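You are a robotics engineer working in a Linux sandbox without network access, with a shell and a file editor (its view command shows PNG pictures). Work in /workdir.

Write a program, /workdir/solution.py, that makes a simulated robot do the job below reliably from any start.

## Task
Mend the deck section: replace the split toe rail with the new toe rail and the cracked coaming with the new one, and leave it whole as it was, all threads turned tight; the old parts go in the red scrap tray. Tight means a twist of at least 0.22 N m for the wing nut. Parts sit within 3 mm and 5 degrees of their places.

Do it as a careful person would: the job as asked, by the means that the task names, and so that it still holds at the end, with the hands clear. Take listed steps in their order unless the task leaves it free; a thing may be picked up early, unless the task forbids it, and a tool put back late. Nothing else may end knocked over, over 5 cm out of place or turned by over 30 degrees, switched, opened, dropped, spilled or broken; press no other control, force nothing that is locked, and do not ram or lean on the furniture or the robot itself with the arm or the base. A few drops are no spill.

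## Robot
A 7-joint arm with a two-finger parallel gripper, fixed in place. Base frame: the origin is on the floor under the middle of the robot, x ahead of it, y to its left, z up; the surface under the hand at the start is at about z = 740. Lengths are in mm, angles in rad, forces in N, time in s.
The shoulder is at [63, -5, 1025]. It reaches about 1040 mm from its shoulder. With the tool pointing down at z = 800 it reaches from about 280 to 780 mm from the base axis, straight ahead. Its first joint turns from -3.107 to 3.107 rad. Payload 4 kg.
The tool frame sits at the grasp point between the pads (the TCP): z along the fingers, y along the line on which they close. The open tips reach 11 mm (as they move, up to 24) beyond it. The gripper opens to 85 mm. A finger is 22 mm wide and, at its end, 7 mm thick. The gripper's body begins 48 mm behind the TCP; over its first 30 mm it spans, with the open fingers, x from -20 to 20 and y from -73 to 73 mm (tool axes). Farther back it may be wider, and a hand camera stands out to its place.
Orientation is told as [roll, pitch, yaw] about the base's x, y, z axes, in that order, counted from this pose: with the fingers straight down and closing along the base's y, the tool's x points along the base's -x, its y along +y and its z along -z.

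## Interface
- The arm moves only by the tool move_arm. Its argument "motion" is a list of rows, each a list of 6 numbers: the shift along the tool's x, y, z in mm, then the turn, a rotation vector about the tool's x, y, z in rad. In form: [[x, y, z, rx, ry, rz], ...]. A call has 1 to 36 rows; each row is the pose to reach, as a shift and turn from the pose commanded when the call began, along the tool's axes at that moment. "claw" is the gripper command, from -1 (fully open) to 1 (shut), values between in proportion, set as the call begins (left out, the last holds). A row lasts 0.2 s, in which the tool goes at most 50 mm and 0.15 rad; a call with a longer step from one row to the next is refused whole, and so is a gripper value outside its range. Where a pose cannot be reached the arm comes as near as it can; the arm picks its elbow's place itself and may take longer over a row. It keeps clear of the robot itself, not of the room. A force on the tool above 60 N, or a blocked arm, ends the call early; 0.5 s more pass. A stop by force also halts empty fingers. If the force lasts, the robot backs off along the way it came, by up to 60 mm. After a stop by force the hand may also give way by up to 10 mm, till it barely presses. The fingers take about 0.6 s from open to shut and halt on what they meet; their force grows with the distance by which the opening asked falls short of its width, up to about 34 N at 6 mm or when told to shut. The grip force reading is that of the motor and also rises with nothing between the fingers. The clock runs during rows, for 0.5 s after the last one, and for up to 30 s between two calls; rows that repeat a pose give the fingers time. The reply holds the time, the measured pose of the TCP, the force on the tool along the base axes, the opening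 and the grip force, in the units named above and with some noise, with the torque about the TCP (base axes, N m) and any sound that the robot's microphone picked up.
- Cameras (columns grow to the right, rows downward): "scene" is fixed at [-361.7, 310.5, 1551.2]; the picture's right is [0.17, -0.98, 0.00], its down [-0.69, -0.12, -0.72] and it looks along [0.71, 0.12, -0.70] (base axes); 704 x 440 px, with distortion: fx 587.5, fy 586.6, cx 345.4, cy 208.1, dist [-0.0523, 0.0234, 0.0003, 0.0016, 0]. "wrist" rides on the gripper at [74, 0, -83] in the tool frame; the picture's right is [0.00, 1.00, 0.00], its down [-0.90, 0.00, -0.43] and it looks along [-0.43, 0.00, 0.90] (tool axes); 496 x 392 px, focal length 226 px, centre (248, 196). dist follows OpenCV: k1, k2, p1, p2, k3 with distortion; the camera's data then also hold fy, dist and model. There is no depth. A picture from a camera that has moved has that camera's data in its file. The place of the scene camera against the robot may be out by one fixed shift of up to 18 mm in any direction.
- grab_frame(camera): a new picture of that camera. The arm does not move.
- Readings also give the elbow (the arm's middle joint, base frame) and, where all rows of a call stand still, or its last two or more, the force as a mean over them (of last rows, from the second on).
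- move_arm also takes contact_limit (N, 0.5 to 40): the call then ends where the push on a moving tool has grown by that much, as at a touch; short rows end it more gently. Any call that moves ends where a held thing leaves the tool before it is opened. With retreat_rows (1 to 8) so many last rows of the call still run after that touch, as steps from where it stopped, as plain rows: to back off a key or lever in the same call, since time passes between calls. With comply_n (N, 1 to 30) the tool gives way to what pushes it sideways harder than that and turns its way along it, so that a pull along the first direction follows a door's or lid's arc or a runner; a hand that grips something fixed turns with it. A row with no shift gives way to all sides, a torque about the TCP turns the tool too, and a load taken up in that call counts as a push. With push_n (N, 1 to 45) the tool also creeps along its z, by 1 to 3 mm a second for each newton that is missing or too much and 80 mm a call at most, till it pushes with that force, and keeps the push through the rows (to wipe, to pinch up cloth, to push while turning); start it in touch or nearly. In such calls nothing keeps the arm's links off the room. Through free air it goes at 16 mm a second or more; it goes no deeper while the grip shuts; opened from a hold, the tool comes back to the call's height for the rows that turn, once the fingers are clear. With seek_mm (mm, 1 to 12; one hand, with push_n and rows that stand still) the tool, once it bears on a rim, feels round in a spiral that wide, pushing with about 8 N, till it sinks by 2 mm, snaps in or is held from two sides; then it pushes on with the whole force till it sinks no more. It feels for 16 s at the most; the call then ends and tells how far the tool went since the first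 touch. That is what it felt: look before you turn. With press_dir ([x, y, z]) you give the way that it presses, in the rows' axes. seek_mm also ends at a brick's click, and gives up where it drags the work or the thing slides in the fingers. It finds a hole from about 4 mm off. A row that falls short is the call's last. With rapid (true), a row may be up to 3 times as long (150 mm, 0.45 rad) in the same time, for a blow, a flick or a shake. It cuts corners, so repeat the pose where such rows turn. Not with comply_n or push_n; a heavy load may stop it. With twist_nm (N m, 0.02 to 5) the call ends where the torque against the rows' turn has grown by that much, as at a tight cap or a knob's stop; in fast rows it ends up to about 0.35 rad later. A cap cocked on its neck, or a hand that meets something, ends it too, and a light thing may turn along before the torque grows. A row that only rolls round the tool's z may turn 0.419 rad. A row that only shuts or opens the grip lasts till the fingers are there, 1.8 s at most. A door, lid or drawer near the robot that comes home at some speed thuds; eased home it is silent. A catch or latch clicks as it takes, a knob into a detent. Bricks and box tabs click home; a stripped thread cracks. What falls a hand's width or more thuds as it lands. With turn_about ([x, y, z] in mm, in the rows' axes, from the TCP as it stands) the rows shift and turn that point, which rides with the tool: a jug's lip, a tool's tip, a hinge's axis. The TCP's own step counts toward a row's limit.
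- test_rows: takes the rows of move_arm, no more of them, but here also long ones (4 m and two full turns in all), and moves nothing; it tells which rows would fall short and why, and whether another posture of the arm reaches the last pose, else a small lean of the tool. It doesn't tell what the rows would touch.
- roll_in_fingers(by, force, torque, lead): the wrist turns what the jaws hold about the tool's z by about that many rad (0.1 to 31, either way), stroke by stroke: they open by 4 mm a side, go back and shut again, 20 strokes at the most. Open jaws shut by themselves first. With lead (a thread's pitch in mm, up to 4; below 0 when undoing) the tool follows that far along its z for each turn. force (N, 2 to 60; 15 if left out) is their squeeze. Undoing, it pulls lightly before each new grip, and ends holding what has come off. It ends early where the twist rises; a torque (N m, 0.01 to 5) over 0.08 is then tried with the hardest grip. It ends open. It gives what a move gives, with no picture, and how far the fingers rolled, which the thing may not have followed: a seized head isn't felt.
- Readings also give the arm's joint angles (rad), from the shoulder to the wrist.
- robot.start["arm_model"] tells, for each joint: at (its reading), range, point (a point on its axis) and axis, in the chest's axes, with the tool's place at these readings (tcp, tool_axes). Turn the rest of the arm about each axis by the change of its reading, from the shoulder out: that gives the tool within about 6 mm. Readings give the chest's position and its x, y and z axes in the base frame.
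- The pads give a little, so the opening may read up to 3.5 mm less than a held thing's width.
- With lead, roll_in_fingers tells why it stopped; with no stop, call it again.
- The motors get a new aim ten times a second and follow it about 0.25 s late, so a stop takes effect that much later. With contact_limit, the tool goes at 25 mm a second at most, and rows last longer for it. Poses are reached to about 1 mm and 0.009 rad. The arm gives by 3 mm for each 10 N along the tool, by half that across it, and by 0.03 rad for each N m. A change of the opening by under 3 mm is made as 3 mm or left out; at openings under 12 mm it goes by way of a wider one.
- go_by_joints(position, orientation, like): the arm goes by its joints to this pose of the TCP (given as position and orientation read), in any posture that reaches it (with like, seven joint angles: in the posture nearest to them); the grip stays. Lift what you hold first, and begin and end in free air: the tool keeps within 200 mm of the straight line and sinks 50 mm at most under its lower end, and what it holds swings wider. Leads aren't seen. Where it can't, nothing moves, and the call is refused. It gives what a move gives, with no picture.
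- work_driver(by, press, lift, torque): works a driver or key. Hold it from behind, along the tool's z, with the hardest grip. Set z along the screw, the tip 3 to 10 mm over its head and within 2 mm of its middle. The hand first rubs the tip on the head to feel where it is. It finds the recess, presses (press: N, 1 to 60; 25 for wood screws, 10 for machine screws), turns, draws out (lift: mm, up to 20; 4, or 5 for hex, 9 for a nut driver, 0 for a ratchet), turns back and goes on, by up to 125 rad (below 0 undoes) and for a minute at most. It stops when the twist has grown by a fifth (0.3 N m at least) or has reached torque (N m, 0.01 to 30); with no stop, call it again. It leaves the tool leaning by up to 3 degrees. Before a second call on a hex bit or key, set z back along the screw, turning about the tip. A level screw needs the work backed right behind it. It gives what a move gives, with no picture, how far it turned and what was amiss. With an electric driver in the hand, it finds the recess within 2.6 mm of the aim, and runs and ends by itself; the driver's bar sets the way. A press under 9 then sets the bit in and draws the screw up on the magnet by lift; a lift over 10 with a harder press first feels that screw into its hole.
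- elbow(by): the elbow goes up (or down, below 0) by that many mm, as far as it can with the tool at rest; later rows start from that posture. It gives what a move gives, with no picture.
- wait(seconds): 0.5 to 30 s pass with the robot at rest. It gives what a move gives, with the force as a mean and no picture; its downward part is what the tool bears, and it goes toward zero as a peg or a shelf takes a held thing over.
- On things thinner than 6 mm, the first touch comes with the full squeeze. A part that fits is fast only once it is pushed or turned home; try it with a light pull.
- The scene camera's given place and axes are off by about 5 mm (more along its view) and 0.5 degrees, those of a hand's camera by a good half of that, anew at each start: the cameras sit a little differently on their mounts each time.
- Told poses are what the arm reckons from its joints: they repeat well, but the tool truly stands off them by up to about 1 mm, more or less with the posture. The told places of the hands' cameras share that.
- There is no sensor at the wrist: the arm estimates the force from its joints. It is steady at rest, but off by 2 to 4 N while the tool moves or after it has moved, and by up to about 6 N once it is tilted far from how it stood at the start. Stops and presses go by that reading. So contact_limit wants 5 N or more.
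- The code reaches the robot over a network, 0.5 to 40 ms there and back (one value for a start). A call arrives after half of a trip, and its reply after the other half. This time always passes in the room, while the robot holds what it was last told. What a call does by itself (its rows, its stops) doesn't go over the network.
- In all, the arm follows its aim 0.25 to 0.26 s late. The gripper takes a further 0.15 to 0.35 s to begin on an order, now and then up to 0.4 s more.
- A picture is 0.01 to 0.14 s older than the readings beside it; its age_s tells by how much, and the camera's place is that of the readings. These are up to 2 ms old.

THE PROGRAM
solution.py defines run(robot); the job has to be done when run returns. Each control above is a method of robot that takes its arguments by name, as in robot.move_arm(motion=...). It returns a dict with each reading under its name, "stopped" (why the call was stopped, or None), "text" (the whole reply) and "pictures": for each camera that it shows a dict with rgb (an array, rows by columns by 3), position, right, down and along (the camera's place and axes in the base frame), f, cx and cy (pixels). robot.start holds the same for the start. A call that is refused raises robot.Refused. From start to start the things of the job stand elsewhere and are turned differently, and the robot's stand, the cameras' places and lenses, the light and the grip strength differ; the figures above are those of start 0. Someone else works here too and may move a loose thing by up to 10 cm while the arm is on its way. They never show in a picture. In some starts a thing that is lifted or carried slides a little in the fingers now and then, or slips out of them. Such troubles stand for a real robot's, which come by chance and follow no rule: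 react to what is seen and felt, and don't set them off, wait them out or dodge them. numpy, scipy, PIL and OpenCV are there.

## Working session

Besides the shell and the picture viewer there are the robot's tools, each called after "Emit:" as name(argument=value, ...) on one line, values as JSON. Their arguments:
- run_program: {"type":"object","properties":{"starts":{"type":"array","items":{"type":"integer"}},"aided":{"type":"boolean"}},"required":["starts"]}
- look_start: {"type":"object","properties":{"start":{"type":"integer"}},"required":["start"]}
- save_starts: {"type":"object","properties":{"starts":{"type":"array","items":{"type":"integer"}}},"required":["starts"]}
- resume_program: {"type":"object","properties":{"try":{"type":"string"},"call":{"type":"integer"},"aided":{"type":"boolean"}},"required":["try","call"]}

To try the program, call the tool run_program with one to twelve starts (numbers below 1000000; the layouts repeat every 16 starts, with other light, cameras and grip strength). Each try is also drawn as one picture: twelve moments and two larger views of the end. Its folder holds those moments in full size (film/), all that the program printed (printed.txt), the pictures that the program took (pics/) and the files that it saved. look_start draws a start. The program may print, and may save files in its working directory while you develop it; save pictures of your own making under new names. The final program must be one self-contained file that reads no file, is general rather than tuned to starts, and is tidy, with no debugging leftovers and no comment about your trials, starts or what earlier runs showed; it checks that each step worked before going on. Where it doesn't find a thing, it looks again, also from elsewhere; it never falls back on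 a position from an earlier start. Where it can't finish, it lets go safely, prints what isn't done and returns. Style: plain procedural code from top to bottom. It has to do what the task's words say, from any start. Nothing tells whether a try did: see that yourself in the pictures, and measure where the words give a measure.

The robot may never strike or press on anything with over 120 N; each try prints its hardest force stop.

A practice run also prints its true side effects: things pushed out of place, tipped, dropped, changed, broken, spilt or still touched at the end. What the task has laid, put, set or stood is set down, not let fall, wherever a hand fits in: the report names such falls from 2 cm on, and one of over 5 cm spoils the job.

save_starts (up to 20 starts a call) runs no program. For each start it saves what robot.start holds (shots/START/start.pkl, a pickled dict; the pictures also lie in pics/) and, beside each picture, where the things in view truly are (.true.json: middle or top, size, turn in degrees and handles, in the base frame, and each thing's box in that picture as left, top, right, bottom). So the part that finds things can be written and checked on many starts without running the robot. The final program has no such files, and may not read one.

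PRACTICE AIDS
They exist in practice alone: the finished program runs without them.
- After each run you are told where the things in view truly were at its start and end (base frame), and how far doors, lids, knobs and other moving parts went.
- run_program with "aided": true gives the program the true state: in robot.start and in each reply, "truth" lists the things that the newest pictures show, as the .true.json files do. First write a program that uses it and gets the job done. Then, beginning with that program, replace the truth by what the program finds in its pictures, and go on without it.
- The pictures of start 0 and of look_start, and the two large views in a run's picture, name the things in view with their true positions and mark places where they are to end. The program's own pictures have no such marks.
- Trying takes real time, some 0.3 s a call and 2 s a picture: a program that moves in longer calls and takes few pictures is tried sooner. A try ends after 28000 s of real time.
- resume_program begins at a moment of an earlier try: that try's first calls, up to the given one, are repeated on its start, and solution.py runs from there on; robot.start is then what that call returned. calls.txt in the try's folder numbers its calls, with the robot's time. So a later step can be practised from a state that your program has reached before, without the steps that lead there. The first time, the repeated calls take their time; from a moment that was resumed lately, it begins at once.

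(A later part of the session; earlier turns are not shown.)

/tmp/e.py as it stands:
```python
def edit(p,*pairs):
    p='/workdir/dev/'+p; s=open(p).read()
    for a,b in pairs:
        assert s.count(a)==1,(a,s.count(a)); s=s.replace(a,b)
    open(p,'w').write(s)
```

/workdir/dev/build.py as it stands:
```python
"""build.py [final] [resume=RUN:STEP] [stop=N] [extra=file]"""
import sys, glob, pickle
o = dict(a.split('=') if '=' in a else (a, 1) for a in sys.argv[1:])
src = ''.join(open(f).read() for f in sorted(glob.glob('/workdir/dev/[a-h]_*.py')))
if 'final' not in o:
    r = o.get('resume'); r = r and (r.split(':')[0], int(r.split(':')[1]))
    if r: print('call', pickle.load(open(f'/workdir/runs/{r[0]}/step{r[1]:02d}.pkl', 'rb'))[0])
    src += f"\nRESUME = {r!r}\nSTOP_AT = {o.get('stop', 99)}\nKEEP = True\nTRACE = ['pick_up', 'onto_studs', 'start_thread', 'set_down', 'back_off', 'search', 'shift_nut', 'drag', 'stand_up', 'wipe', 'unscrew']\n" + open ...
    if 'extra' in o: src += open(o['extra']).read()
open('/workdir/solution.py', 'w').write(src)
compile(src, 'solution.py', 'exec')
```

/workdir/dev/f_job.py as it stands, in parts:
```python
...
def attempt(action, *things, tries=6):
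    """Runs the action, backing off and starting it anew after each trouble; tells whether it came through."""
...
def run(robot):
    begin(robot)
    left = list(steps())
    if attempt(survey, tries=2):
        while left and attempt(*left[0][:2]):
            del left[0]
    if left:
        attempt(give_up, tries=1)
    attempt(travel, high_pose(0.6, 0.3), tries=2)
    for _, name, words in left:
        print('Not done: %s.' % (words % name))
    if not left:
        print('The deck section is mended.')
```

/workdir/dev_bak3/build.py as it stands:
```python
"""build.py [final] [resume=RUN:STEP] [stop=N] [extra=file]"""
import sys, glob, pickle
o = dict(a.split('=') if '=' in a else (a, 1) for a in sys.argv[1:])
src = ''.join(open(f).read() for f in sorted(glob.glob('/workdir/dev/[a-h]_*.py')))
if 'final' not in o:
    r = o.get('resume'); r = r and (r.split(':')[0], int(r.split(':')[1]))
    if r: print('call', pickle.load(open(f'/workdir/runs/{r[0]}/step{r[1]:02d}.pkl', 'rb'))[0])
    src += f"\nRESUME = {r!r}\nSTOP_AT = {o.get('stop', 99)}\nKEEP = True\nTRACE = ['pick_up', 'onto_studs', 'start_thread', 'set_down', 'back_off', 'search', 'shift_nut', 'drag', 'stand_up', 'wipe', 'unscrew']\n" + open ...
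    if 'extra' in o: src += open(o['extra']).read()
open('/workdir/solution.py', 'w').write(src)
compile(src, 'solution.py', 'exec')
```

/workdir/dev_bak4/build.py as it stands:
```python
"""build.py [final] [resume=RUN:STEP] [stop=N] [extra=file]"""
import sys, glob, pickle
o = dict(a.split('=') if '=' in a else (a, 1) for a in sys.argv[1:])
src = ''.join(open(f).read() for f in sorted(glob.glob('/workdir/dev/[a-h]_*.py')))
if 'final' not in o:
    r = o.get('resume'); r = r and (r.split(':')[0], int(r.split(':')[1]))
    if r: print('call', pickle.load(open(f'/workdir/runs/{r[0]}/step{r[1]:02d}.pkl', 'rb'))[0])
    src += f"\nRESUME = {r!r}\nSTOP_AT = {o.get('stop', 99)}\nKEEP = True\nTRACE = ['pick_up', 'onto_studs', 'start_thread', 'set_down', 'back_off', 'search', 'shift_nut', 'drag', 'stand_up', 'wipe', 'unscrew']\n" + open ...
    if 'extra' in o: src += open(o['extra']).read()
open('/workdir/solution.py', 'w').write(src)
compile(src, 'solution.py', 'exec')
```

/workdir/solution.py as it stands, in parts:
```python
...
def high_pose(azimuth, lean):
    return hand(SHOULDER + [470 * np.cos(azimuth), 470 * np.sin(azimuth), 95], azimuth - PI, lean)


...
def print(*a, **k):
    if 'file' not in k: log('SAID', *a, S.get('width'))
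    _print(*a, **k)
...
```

View /workdir/runs/050_start79/film.png

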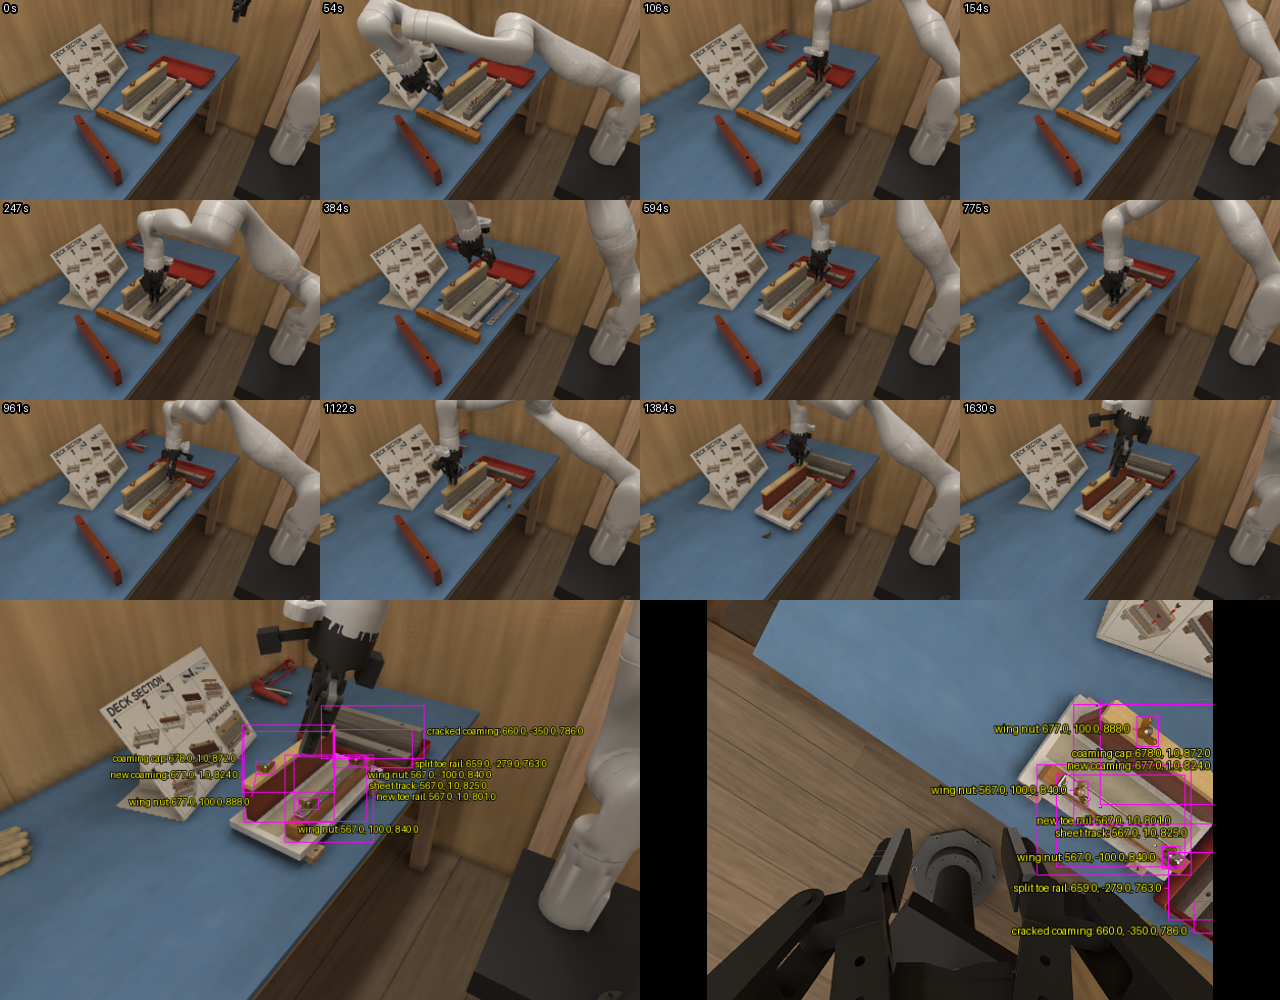

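```bash
cd /workdir; grep -n "STEP 15" -A40 runs/050_start79/log.txt | cut -c1-170 | head -20; python - <<'E'
exec(open('/tmp/e.py').read())
edit('f_job.py',("attempt(travel, high_pose(0.6, 0.3), tries=2)","attempt(travel, high_pose(0.35, 0.3), tries=2)"))
E
python dev/build.py final; cp -r dev dev_bak5; python -m pyflakes solution.py 2>&1 | head; awk 'length>120' solution.py | wc -l; wc solution.py; python - <<'E'
import ast,re
src=open('/workdir/solution.py').read()
t=ast.parse(src)
names=[]
for n in t.body:
    if isinstance(n,ast.FunctionDef): names.append(n.name)
    elif isinstance(n,ast.Assign):
        for x in ast.walk(n):
            if isinstance(x,ast.Name) and isinstance(x.ctx,ast.Store): names.append(x.id)
print([n for n in names if len(re.findall(r'\b'+n+r'\b',src))<2])
print(re.findall(r'.*(?:truth|open\(|pickle|trial|start \d|debug).*',src))
E
```

```text
207: 813   1465  === STEP 15 fit_nut_on wing nut 4
208- 817   1472  fit_nut wing nut 4 q 0.81 at [-250.5  -24.9  -10.5] yaw -22 up 1.00 err [-0.5 -0.1 -0.5] 0.2 tilt 0 
209- 817   1472  plan_grasp wing nut 4 shift [ 0.  0. 16.] lean 0.00 open 41.0 twist 0.8 1.4 endlean 0.00 
210- 817   1472  > pick_up wing nut 4
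211- 821   1478   fit_nut wing nut 4 q 0.85 at [-249.8  -26.5  -10.5] yaw -22 up 1.00 err [ 0.8 -1.3 -0.5] -0.2 tilt 0 
212- 825   1483  > start_thread wing nut 4
213- 829   1490   lower wing nut 4 short 4.8 w 15.9 touch at [-99.6  53.1 135.3] yaw 0 up 1.00 err [0.4 0.1 0.3] 0.2 tilt 0 
214- 880   1608  ! move_arm stopped in row 12: the torque grew by the amount asked; the commanded  [676.8, 99.6, 905.2] w 14.8 []
215- 881   1609  ! move_arm stopped in row 3: the torque grew by the amount asked; the commanded p [676.8, 99.6, 905.3] w 14.4 []
216- 883   1611  tighten wing nut 4 at [-100.    53.   127.5] yaw -61 up 1.00 err [ 0.1 -0.   0.5] -23.1 tilt 0 
217- 883   1611  === STEP 16 scrap split toe rail
218- 887   1619  fit scrap tray q 1.00 at [315.2  34.3  -3.5] yaw -180 up 1.00 err [-0.2  1.9  0.5] 0.3 tilt 0 
219- 890   1621  fit split toe rail q 1.00 at [278.8  34.2   2. ] yaw -90 up 1.00 err [ 1.1 -0.2  0. ] 0.5 tilt 0 
220- 890   1621  === STEP 17 scrap cracked coaming
221- 893   1623  fit scrap tray q 1.00 at [315.7  34.7  -3.5] yaw -180 up 1.00 err [-0.7  1.5  0.5] 0.2 tilt 0 
222- 896   1625  fit cracked coaming q 1.00 at [350.6  35.1  25. ] yaw -90 up 1.00 err [1.2 0.6 0. ] 0.2 tilt 0 
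223- 897   1630  SAID The deck section is mended. 50.8
python3.13: No module named pyflakes
0
 1897 11202 86218 solution.py
[]
['    def misses(trial):', '        where, change = nudged(origin, (trial * scale)[:6]), (trial * scale)[6:]', '            trials = np.r_[np.zeros((1, 6)), size * chance.normal(0, [12, 3, 3, 0.2, 0.03, 0.03], (100, 6))]', '            shifted, tipped = middle + turn.apply(trials[:, :3]), turn * Rotation.from_rotvec(trials[:, 3:])', '    """The frame near this one with the best score, found by ever narrower random trials."""', '        trials = mean + spread * chance.standard_normal((tries, 6))', '        best = trials[np.argsort([-score(tried(trial)) for trial in trials])[:tries // 5]]', '    def in_the_open(shift):', '             <= ground(points, 3, [name]).clip(floor + 1)).all() and in_the_open(shift)):']
```

```bash
cd /workdir; cat dev/c_vision.py
```

```text
# ---------------------------------------------------------------- seeing

# A tint is the logarithm of red and of blue over green, less that of the table. The tint of each
# thing lies near a line from its dullest to its richest look; the last number tells how near.
COLOURS = {NEW_RAIL: ((0.55, -0.6), (0.75, -1.1), 0.13), NEW_COAMING: ((0.7, -0.42), (1.15, -0.75), 0.13),
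           OLD_RAIL: ((0.31, -0.3), (0.35, -0.37), 0.05), OLD_COAMING: ((0.31, -0.3), (0.35, -0.37), 0.05),
           TRACK: ((0.22, -0.16), (0.4, -0.4), 0.08), CAP: ((0.37, -0.46), (0.47, -0.7), 0.07),
           TRAY: ((0.9, -0.29), (1.6, -0.45), 0.11)}
BRASS = np.array([0.65, -1.05])


def make_view(picture, opening):
    """A wrist picture with its camera's frame and its colours counted from those of the table."""
    rgb = np.asarray(picture['rgb'], np.float32)
    light = np.log(cv2.GaussianBlur(rgb, (0, 0), 0.7) + 4)
    tint = light[..., ::2] - light[..., 1:2]
    blueness = tint[..., 1] - tint[..., 0]
    blue = (blueness > max(0.15, 0.6 * np.percentile(blueness, 97))) & (rgb[..., 2] > 50)
    if blue.mean() > 0.08:
        S['table tint'] = np.median(tint[blue], axis=0)
    tint = tint - S.get('table tint', np.array([-0.21, 0.15], np.float32))
    axes = np.array([picture['right'], picture['down'], picture['along']], float).T
    return dict(image=np.sqrt(cv2.GaussianBlur(rgb, (0, 0), 0.6)), tint=tint.astype(np.float32),
                camera=frame(picture['position'], axes), f=picture['f'], open=past_fingers(rgb.shape[:2], opening),
                centre=np.array([picture['cx'], picture['cy']], float) - 0.5)


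def past_fingers(shape, opening):
    """The pixels of a wrist picture that the fingers leave free."""
    rows, columns = np.indices(shape)
    beside = np.abs(columns - shape[1] / 2) > 0.8 * opening - 5
    return ((rows < np.interp(opening, [50, 85], [332, 322]))
            & ~(beside & (rows > np.interp(opening, [30, 85], [210, 222]))))


def snap():
    send([S['aim']])
    picture = S['robot'].grab_frame(camera='wrist')['pictures']['wrist']
    S['view'] = make_view(picture, S['width'])
    S['eye'] = np.linalg.inv(tool_frame(S['now'])) @ S['view']['camera']
    return S['view']


def camera_of(view, mount=None):
    return nudged(view['camera'], S['mount'] if mount is None else mount)


def project(view, points, mount=None):
    camera = camera_of(view, mount)
    local = (points - camera[:3, 3]) @ camera[:3, :3]
    return view['centre'] + view['f'] * local[..., :2] / np.maximum(local[..., 2:], 1e-3)


def sample(image, pixels):
    """The image at these pixels, and zero outside it."""
    flat = np.clip(pixels, -9, 9999).reshape(-1, 2).astype(np.float32)
    padded = np.resize(flat, (len(flat) // 500 + 1, 500, 2))
    values = cv2.remap(image.astype(np.float32), padded, None, cv2.INTER_LINEAR)
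    return values.reshape(-1, *image.shape[2:])[:len(flat)].reshape(pixels.shape[:-1] + image.shape[2:])


def in_picture(view, pixels):
    return sample(view['open'], pixels) > 0.99


def in_sight(view, points, skip=()):
    eye = camera_of(view)[:3, 3]
    return in_picture(view, project(view, points)) & (entry(eye, points - eye, -0.8, skip) > 0.995)


def tableness(view):
    return np.clip((0.24 - np.linalg.norm(view['tint'], axis=-1)) / 0.1, 0, 1)


def likeness(view, name):
    """For each pixel, from 0 to 1, how well it has the colour of this thing; glare counts for the metal track."""
    dull, rich, near = COLOURS[name]
    line, tint = np.subtract(rich, dull), view['tint'] - dull
    off = tint - np.clip(tint @ line / (line @ line), 0, 1)[..., None] * line
    glare = (view['image'].min(-1) ** 2 > 195) & (name == TRACK)
    return np.clip(2.5 - 2 * np.linalg.norm(off, axis=-1) / near, glare, 1)


def seen_from_above(views, masks, height, unseen):
    """The masks laid out on the map at this height, as a mean over the views that show each cell."""
    points, total, count = map_points(height), 0.0, 0.0
    for view, mask in zip(views, masks):
        pixels = project(view, points)
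        shown = in_picture(view, pixels)
        total, count = total + shown * sample(mask, pixels), count + shown
    return np.where(count > 0, total / np.maximum(count, 1), unseen).astype(np.float32)


def outline_table(views):
    """Marks the table on the map, as the hull of all that shows its blue."""
    blue = seen_from_above(views, [tableness(view) > 0.5 for view in views], TABLE, 0) > 0.3
    cells = np.argwhere(cv2.erode(np.uint8(blue), np.ones((5, 5))))[:, ::-1].astype(np.int32)
    if len(cells):
        cv2.fillConvexPoly(S['table'], cv2.convexHull(cells), 1)


def likely_places(views, name, height, width, count=3):
    """Level frames at this height where a face of the thing's length and this width has its colour."""
    layer = seen_from_above(views, [likeness(view, name) for view in views], height, 0.3) - 0.3
    length = SIZES[name][0]
    reach = int(np.hypot(length, width) / 2 / MAP_CELL) + 5
    cells = MAP_CELL * lattice(*[np.arange(-reach, reach + 1)] * 2).reshape(2 * reach + 1, -1, 2)
    yaws, scores = np.arange(0, PI, PI / 72), []
    for yaw in yaws:
        beyond = (np.abs(cells @ turned(yaw)[:2, :2]) - [length / 2, width / 2]).max(-1)
        inner, ring = np.clip(0.5 - beyond / MAP_CELL, 0, 1), (beyond > 2) & (beyond < 16)
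        scores.append(cv2.filter2D(layer, -1, inner / inner.sum() - 0.6 * ring / ring.sum(),
                                   borderType=cv2.BORDER_CONSTANT))
    best, which, points, places = np.max(scores, 0), np.argmax(scores, 0), map_points(height), []
    best *= S['table']
    while len(places) < count and best.max() > 0.2:
        cell = np.unravel_index(best.argmax(), MAP_SHAPE)
        places.append(frame(points[cell], turned(yaws[which[cell]])))
        best[np.linalg.norm(points - points[cell], axis=-1) < 90] = 0
    return places


def rectangle(length, width, height, gap):
    """Points round a level rectangle, each with the way that its edge runs."""
    xs, ys = spaced(4 - length / 2, length / 2 - 4, gap), spaced(4 - width / 2, width / 2 - 4, gap / 2)
    return np.vstack([lattice(xs, [-width / 2, width / 2], [height], [1], [0], [0]),
                      lattice([-length / 2, length / 2], ys, [height], [0], [1], [0])])


def outline(name):
    """Points on the edges of a thing, in its own frame, each with the way that its edge runs."""
    length, width, height = SHAPES[name]
    if name == DECK:
        return np.vstack([rectangle(length, width, height / 2, 12), rectangle(341, 60, height / 2, 12)])
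    if name == TRAY:
        rim = rectangle(length - 4, width - 4, height / 2 - 1, 12)
        return rim[(np.abs(rim[:, :2]) < [length / 2 - 16, width / 2 - 16]).any(1)]
    round_hole = np.arange(0, 2 * PI, PI / 8)
    cos, sin, flat = np.cos(round_hole), np.sin(round_hole), 0 * round_hole
    edges = [rectangle(length, width, z, 10) for z in (-height / 2, height / 2)]
    edges += [np.c_[x + HOLE_RADIUS * cos, HOLE_RADIUS * sin, flat + z, -sin, cos, flat]
              for x in (-HOLE_AT, HOLE_AT) for z in (-height / 2, height / 2)]
    edges.append(lattice([-length / 2, length / 2], [-width / 2, width / 2],
                         spaced(4 - height / 2, height / 2 - 4, 8), [0], [0], [1]))
    return np.vstack(edges)[:, [0, 2, 1, 3, 5, 4]] if on_side(name) else np.vstack(edges)


def edges_near(view, points, ways, reach):
    """The sharpest edge across each of these edge points: its pixel, its normal and its sharpness."""
    pixels = project(view, points)
    along = project(view, points + ways) - pixels
    along /= np.linalg.norm(along, axis=1, keepdims=True) + 1e-9
    across = along[:, ::-1] * [1, -1]
    steps = np.arange(-reach - 1, reach + 1.1, 0.5)
    lines = pixels[:, None] + steps[:, None] * across[:, None]
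    profile = sum(sample(view['image'], lines + side * along[:, None]) for side in (-1, 0, 1)) / 3
    slope = np.linalg.norm(profile[:, 2:] - profile[:, :-2], axis=-1)
    before, middle, after = slope[:, :-2], slope[:, 1:-1], slope[:, 2:]
    peaks = middle * ((middle >= before) & (middle > after))
    pick = (np.minimum(peaks, 1.5) + 0.1 * peaks) * np.exp(-(steps[2:-2] / reach) ** 2)
    at = np.arange(len(points)), pick.argmax(1)
    bend = np.minimum(before[at] - 2 * middle[at] + after[at], -1e-6)
    offset = steps[2:-2][at[1]] + 0.5 * np.clip((before[at] - after[at]) / (2 * bend), -0.5, 0.5)
    return pixels + offset[:, None] * across, across, peaks[at]


def fit(views, names, spread, mount_spread=np.zeros(6), reaches=(10, 6, 3, 2)):
    """Moves the things as one until their edges lie on those in the views.

    The spreads tell how far the first thing and the camera's mount may be off along their own axes.
    Returns the share of the edge points in sight that have an edge on them: of those on lengthwise
    edges or of the others, whichever is less; a kind that hardly shows counts as doubtful.
    """
    origin, mount = PLACES[names[0]], S['mount']
    within = {name: np.linalg.inv(origin) @ PLACES[name] for name in names}
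    points = np.vstack([moved(within[name], outline(name)[:, :3]) for name in names])
    ways = np.vstack([outline(name)[:, 3:] @ within[name][:3, :3].T for name in names])
    scale, state = np.r_[spread, mount_spread], np.zeros(12)

    def misses(trial):
        where, change = nudged(origin, (trial * scale)[:6]), (trial * scale)[6:]
        return np.concatenate([((project(view, moved(where, own), mount + change) - pixels) * across).sum(1)
                               for view, own, pixels, across in found])

    for reach in reaches:
        where, found, shown, sharp = PLACES[names[0]], [], [], []
        for view in views:
            visible = in_sight(view, moved(where, points))
            if visible.any():
                pixels, across, sharpness = edges_near(view, moved(where, points[visible]),
                                                       ways[visible] @ where[:3, :3].T, reach)
                clear = sharpness > 0.3
                found.append((view, points[visible][clear], pixels[clear], across[clear]))
                shown += list(np.abs(ways[visible, 0]) > 0.99)
                sharp += list(clear)
        if sum(sharp) < 20:
            return 0.0
        for _ in range(5):
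            miss = misses(state)
            slopes = np.stack([(misses(state + 1e-3 * unit) - miss) / 1e-3 if size else 0 * miss
                               for unit, size in zip(np.eye(12), scale)], 1)
            weighted = slopes.T / (1 + (3 * miss / reach) ** 2)
            state -= np.linalg.solve(weighted @ slopes + np.eye(12), weighted @ miss + state)
        S['mount'] = mount + (state * scale)[6:]
        PLACES.update({name: nudged(origin, (state * scale)[:6]) @ within[name] for name in names})
    lengthwise, hit = np.array(shown), np.array(sharp)
    distance = np.linalg.norm(views[0]['camera'][:3, 3] - origin[:3, 3])
    hit[hit.copy()] = np.abs(misses(state)) < max(1.4, 1.4 * views[0]['f'] / distance)
    return min(hit[group].mean() if group.sum() >= 6 else 0.6 for group in (lengthwise, ~lengthwise))


def has_colour(view, name):
    """Whether what shows of the thing's place has the thing's colour; shade dulls much of a filled tray."""
    points, eye = moved(PLACES[name], skin(name) * [0.97, 0.6, 1]), camera_of(view)[:3, 3]
    points = points[in_sight(view, points) & (entry(eye, points - eye) < entry(eye, points - eye, 0, [name]))]
    least = 0.12 if name == TRAY else 0.4
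    return len(points) > 10 and sample(likeness(view, name), project(view, points)).mean() > least


def silhouettes(view, names, margin):
    """The pixels on which these things lie, each grown by the margin."""
    cover = np.zeros(view['open'].shape, np.uint8)
    for name in set(names) & set(PLACES):
        for middle, size in boxes_of(name):
            corners = moved(PLACES[name], middle + lattice(*[(-h, h) for h in np.array(size) / 2 + margin]))
            if (moved(np.linalg.inv(camera_of(view)), corners)[:, 2] > 10).all():
                cv2.fillConvexPoly(cover, cv2.convexHull(np.rint(project(view, corners)).astype(np.int32)), 1)
    return cover > 0


def box_edges(middle, size):
    """The twelve edges of a box, as pairs of points."""
    corners = middle + lattice(*[(-h, h) for h in np.array(size) / 2])
    return corners[np.array([(i, i + bit) for bit in (4, 2, 1) for i in range(8) if not i & bit])]


def at_height(view, pixels, height):
    """The points at this height that lie on these pixels."""
    camera, local = camera_of(view), (pixels - view['centre']) / view['f']
    ways = np.concatenate([local, np.ones_like(local[..., :1])], -1) @ camera[:3, :3].T
    return camera[:3, 3] + ways * ((height - camera[2, 3]) / np.minimum(ways[..., 2], -0.1))[..., None]


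def covered(view, edges, lines, slack):
    """For each of these edges in space and each line in the view, how much of the line lies on the edge."""
    first, last = np.moveaxis(project(view, edges).astype(np.float32), -2, 0)
    length = np.linalg.norm(last - first, axis=-1, keepdims=True) + 1e-6
    along = (last - first) / length
    on, off = ([way @ ends.T - (way * first).sum(-1, keepdims=True) for ends in (lines[:, 0], lines[:, 1])]
               for way in (along, along[..., ::-1] * np.float32([1, -1])))
    return (np.abs(on[1].clip(0, length) - on[0].clip(0, length))
            * np.maximum(0, 1 - (off[0] ** 2 + off[1] ** 2) / (2 * slack ** 2)))


def strange_lines(view, name, near):
    """The longest straight lines near this point that border on the thing's colour and edge no known thing."""
    found = [cv2.createLineSegmentDetector().detect(np.uint8(15 * view['image'][..., i]))[0] for i in (0, 2)]
    lines = np.float32([line for part in found if part is not None for line in part]).reshape(-1, 2, 2)
    run = lines[:, 1] - lines[:, 0]
    length = np.linalg.norm(run, axis=1)
    points = lines[:, :1] + np.linspace(0.1, 0.9, 7)[:, None] * run[:, None]
    aside = 3 * (run[:, ::-1] * [1, -1] / length[:, None])[:, None]
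    colour = np.maximum(*[sample(likeness(view, name), points + side * aside).mean(1) for side in (-1, 1)])
    known = np.vstack([moved(PLACES[other], box_edges(*box))
                       for other in set(PLACES) - {name} for box in boxes_of(other)])
    middles = at_height(view, points[:, 3], TABLE + 30)
    length *= ((colour > 0.5) & in_picture(view, points).all(1) & (on_map(S['clutter'], middles) < TABLE + 50)
               & (np.linalg.norm((middles - near)[:, :2], axis=1) < 330)
               & (covered(view, known, lines, 3).max(0) < 0.5 * length))
    return lines[[index for index in np.argsort(-length)[:30] if length[index] > 16]]


def guesses_along(view, lines, name, chance, count=12000):
    """Random middles and attitudes for the bar, each with an upper edge on one of these lines."""
    weights = ((lines[:, 1] - lines[:, 0]).astype(float) ** 2).sum(1)
    leaning = chance.random(count) < 0.5
    slope = (leaning * chance.normal(0, 20, count))[:, None] * [-1, 1]
    ends = at_height(view, chance.choice(lines, count, p=weights / weights.sum()),
                     TABLE + chance.triangular(5, 10, 190, (count, 1)) + slope)
    run = ends[:, 1] - ends[:, 0]
    span = np.linalg.norm(run, axis=1)
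    roll = chance.integers(2, size=count) * PI / 2 + leaning * chance.normal(0, 0.25, count)
    turns = Rotation.from_euler('xyz', np.c_[roll, -np.arcsin(run[:, 2] / span), heading(run.T)])
    half, rising = np.array(SHAPES[name]) / 2, turns.as_matrix()[:, 2, 1:]
    level = np.abs(rising) < np.abs(rising).max(1, keepdims=True)
    sides = np.where(level, chance.choice([-1, 1], (count, 1)), np.sign(rising))
    within = np.c_[chance.uniform(-1, 1, count) * np.maximum(half[0] - span / 2, 0), sides * half[1:]]
    return ends.mean(1) - turns.apply(within), turns


def tumbled_places(views, name, near, count=6):
    """Frames in any attitude in which the bar's edges lie on the most lines that nothing else accounts for."""
    seen = [(view, lines) for view in views for lines in [strange_lines(view, name, near)] if len(lines)]
    chance, edges, places = np.random.default_rng(0), box_edges(0, SHAPES[name]), []
    if not seen:
        return places

    def score(middles, turns, slack):
        points = middles[:, None, None] + np.einsum('nij,ekj->neki', turns.as_matrix(), edges)
        return (sum(np.sqrt(covered(view, points, lines, slack).max(1).sum(1)) for view, lines in seen)
                * (points[..., 2].min((1, 2)) > TABLE - 8) * on_map(S['table'], middles))

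    middles, turns = zip(*[guesses_along(view, lines, name, chance) for view, lines in seen])
    middles, turns = np.vstack(middles), Rotation.concatenate(turns)
    scores = score(middles, turns, 5)
    while len(places) < count and scores.max() > 0:
        middle, turn = middles[scores.argmax()], turns[int(scores.argmax())]
        scores[(np.abs(turn.inv().apply(middles - middle)) < [60, 12, 12]).all(1)] = 0
        for size in 0.8 ** np.arange(10):
            trials = np.r_[np.zeros((1, 6)), size * chance.normal(0, [12, 3, 3, 0.2, 0.03, 0.03], (100, 6))]
            shifted, tipped = middle + turn.apply(trials[:, :3]), turn * Rotation.from_rotvec(trials[:, 3:])
            best = int(score(shifted, tipped, 1.5 + 3 * size).argmax())
            middle, turn = shifted[best], tipped[best]
        places.append(frame(middle, turn.as_matrix()))
    return places


def fit_tumbled(views, name, near):
    """Puts the bar, standing, on its side or leaning, where it best fits the views; tells how well that is."""
    fits = [(0, 0, on_side(name), PLACES[name])]
    for place, quarter, level in itertools.product(tumbled_places(views, name, near), (0, 1), (True, False)):
        quarters = round(np.arctan2(place[2, 1], place[2, 2]) / (PI / 2))
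        lay(name, (quarters + quarter) % 2)
        PLACES[name] = nudged(place, [0, 0, 0, -quarters * PI / 2, 0, 0])
        if level:
            height = ground(place[None, :3, 3], 0, [name], False)[0] + SIZES[name][2] / 2
            PLACES[name] = frame(np.r_[place[:2, 3], height], turned(heading(place[:, 0])))
        quality = fit(views, [name], [10, 4, 0, 0, 0, 0.03] if level else [10, 4, 4, 0.1, 0.03, 0.03],
                      reaches=(8, 5, 3, 2)) * any(has_colour(view, name) for view in views)
        fits.append((quality + 0.1 * level, len(fits), on_side(name), PLACES[name]))
    quality, _, sideways, PLACES[name] = max(fits)
    lay(name, sideways)
    return quality


def brassiness(view):
    """For each pixel, from 0 to 1, how far it stands out from its surroundings toward brass and not toward red."""
    coded = np.clip(128 + 80 * view['tint'], 0, 255).astype(np.uint8)
    around = (np.dstack([cv2.medianBlur(coded[..., i].copy(), 51) for i in (0, 1)]) - 128.0) / 80
    cap = silhouettes(view, [CAP], 1) & (likeness(view, CAP) > 0.5)
    if cap.any():
        around[cv2.dilate(np.uint8(cap), np.ones((3, 3))) > 0] = np.median(view['tint'][cap], axis=0)
    toward = BRASS - around
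    share = ((view['tint'] - around) * toward).sum(-1) / np.maximum((toward ** 2).sum(-1), 0.15)
    return np.clip((share - 0.08) / 0.5, 0, 1) * np.clip(view['tint'] @ [-4.5, -10], 0, 1)


def fit_for_brass(view, nut):
    """The pixels where brass would be this nut: not those of the other nuts or of wood of that colour."""
    wood = silhouettes(view, [NEW_RAIL, NEW_COAMING], 3) & ~silhouettes(view, [TRACK], -2)
    return view['open'] & ~wood & ~silhouettes(view, set(NUTS) - {nut}, 2)


def brass_spots(views, nut):
    """Upright frames for the nut at the specks of brass on the table or the deck, the clearest first."""
    specks = []
    for view in views:
        brass = brassiness(view) * fit_for_brass(view, nut)
        speck = cv2.GaussianBlur(brass, (0, 0), 4) - cv2.GaussianBlur(brass, (0, 0), 16)
        rows, columns = np.nonzero((speck == cv2.dilate(speck, np.ones((25, 25)))) & (speck > 0.15))
        eye = camera_of(view)[:3, 3]
        ways = at_height(view, np.c_[columns, rows], TABLE + 7) - eye
        far = np.minimum(1, entry(eye, ways, 4, [nut]))
        specks += zip(-speck[rows, columns], map(tuple, eye + far[:, None] * ways))
    spots = []
    for _, spot in sorted(specks):
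        spot = np.array(spot)
        if (on_map(S['table'], spot) and on_map(S['clutter'], spot) <= TABLE
                and all(np.linalg.norm(spot[:2] - other[:2, 3]) > 25 for other in spots)):
            spots.append(nut_rests(nut, spot)[0][0])
    return spots


def nut_rests(nut, place):
    """The ways in which the nut can rest at this place: on a stud, or on its foot, its wings or its side."""
    yaws = np.arange(0, PI, PI / 8)
    for other in NUTS:
        if np.linalg.norm(seat(other)[:2, 3] - place[:2]) < 9:
            return [[frame(seat(other)[:3, 3] + THREAD * UP, turned(yaw)) for yaw in yaws]]
    floor = np.r_[place[:2], ground(place[None], 0, [nut], False)[0]]
    return [[frame(floor + height * UP, turned(yaw) @ spin([roll, 0, 0])) for yaw in yaws]
            for roll, height in ((0, 10.5), (PI, 10.5), (LYING, 7), (-LYING, 7))]


def nut_pieces():
    """The boss, the wings and the mouth of the hole as convex bodies, in the nut's own frame."""
    angles = np.arange(0, 2 * PI, PI / 8)
    rings = [np.c_[radius * np.cos(angles), radius * np.sin(angles), z + 0 * angles]
             for radius, z in ((8.3, -10.5), (7, 1.5), (4.5, 1.5))]
    profile = [(7, -9.5), (14, -6.5), (20.5, 2.5), (20.5, 7.5), (18, 10.5), (14, 9.5), (7, -0.5)]
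    wing = np.array([(x, y, z) for x, z in profile for y in (-1.8, 1.8)])
    return [np.vstack(rings[:2]), wing, wing * [-1, 1, 1], rings[2]]


def climb(score, start, spread, rounds=12, tries=30):
    """The frame near this one with the best score, found by ever narrower random trials."""
    def tried(change):
        return frame(start[:3, 3] + change[:3], spin(change[3:]) @ start[:3, :3])

    chance, mean, spread = np.random.default_rng(0), np.zeros(6), np.array(spread, float)
    for _ in range(rounds):
        trials = mean + spread * chance.standard_normal((tries, 6))
        best = trials[np.argsort([-score(tried(trial)) for trial in trials])[:tries // 5]]
        mean, spread = best.mean(0), 0.4 * spread + 0.6 * best.std(0)
    return tried(mean)


def fit_nut(view, nut):
    """Moves the nut until its shape covers the brass in the view; returns how well they overlap."""
    pieces, place = nut_pieces(), PLACES[nut][:3, 3]
    middle, zoom = project(view, place), 2 * np.linalg.norm(camera_of(view)[:3, 3] - place) / view['f']
    window = middle + (lattice(np.arange(160), np.arange(160))[:, ::-1].reshape(160, 160, 2) - 80) / zoom
    brass, telling = sample(brassiness(view), window), sample(fit_for_brass(view, nut), window)

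    def shape_at(where):
        shape = np.zeros((160, 160), np.uint8)
        for piece, mark in zip(pieces, (1, 1, 1, 2)):
            corners = 80 + zoom * (project(view, moved(where, piece)) - middle)
            cv2.fillConvexPoly(shape, cv2.convexHull(np.rint(8 * corners).astype(np.int32)), mark, shift=3)
        return shape

    def gain(where):
        inside = shape_at(where) == 1
        return ((brass[inside] - 0.45) * telling[inside]).sum()

    def overlap(where):
        shape = shape_at(where)
        near = cv2.dilate(np.uint8(shape > 0), np.ones((21, 21))) * (shape == 0)
        return ((brass * telling)[shape == 1].sum()
                / ((0.25 + 0.75 * telling)[shape == 1].sum() + (brass * telling * near).sum() + 1))

    def alike(where):
        return np.abs(where[2, :3] - PLACES[nut][2, :3]).max() < 0.05

    starts = [max(rests, key=gain) for rests in nut_rests(nut, place)]
    starts += [frame(start[:3, 3], PLACES[nut][:3, :3]) for start in starts if alike(start)]
    best = max((climb(gain, start, [4, 4, 0, 0, 0, 0.25]) for start in starts),
               key=lambda where: overlap(where) + 0.04 * alike(where))
    if overlap(best) < 0.62:
        leaning = climb(gain, best, [3, 3, 0, 0.4, 0.4, 0.3], 20, 50)
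        best = leaning if overlap(leaning) > overlap(best) + 0.1 else best
    PLACES[nut] = facing(best, PLACES[nut])
    return overlap(best)


def map_table(views):
    """Maps the bare table, and how high unknown things on it may reach, by where its blue shows."""
    outline_table(views)
    blues = [tableness(view) for view in views]
    bare = seen_from_above(views, [blue > 0.5 for blue in blues], TABLE, 0) > 0.05
    strange = seen_from_above(views, [view['open'] & ~silhouettes(view, PLACES, 6) for view in views], TABLE, 0) > 0.05
    points = map_points(TABLE)
    behind = moved(np.linalg.inv(PLACES[DECK]), points)[..., 1] > -SIZES[DECK][1] / 2
    solid = cv2.morphologyEx(np.uint8(strange & ~bare & behind), cv2.MORPH_OPEN, np.ones((4, 4))) > 0
    heights = np.full(MAP_SHAPE, TABLE, np.float32)
    for height in np.arange(TABLE + 20, TABLE + 300, 20):
        heights[solid] = height
        for view, blue in zip(views, blues):
            solid[solid] = sample(blue * view['open'], project(view, map_points(height)[solid])) < 0.5
    bare |= ground(points, 16, clutter=False) > TABLE
    S['clutter'] = np.where(bare | behind | (S['table'] > 0), cv2.dilate(heights, np.ones((5, 5))), TABLE - 150)
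    S['table edge'] = MAP_CELL * cv2.distanceTransform(np.uint8(bare | behind), cv2.DIST_L2, 5)
    S['bare'] = MAP_CELL * cv2.distanceTransform(np.uint8(bare), cv2.DIST_L2, 5)
```

```bash
cd /workdir; sed -i 's/\btrials\b/guesses/g; s/\btrial\b/guess/g' dev/c_vision.py; grep -n "guess\b\|guesses\b" dev/c_vision.py | cut -c1-150; python dev/build.py final; awk 'length>120' solution.py | wc -l; rm -rf dev_bak5; cp -r dev dev_bak5; df -h /workdir | tail -1; du -sh runs
```

```text
182:    def misses(guess):
183:        where, change = nudged(origin, (guess * scale)[:6]), (guess * scale)[6:]
312:            guesses = np.r_[np.zeros((1, 6)), size * chance.normal(0, [12, 3, 3, 0.2, 0.03, 0.03], (100, 6))]
313:            shifted, tipped = middle + turn.apply(guesses[:, :3]), turn * Rotation.from_rotvec(guesses[:, 3:])
398:    """The frame near this one with the best score, found by ever narrower random guesses."""
404:        guesses = mean + spread * chance.standard_normal((tries, 6))
405:        best = guesses[np.argsort([-score(tried(guess)) for guess in guesses])[:tries // 5]]
0
/dev/vda        252G   19G   64G  23% /
16G	runs
```

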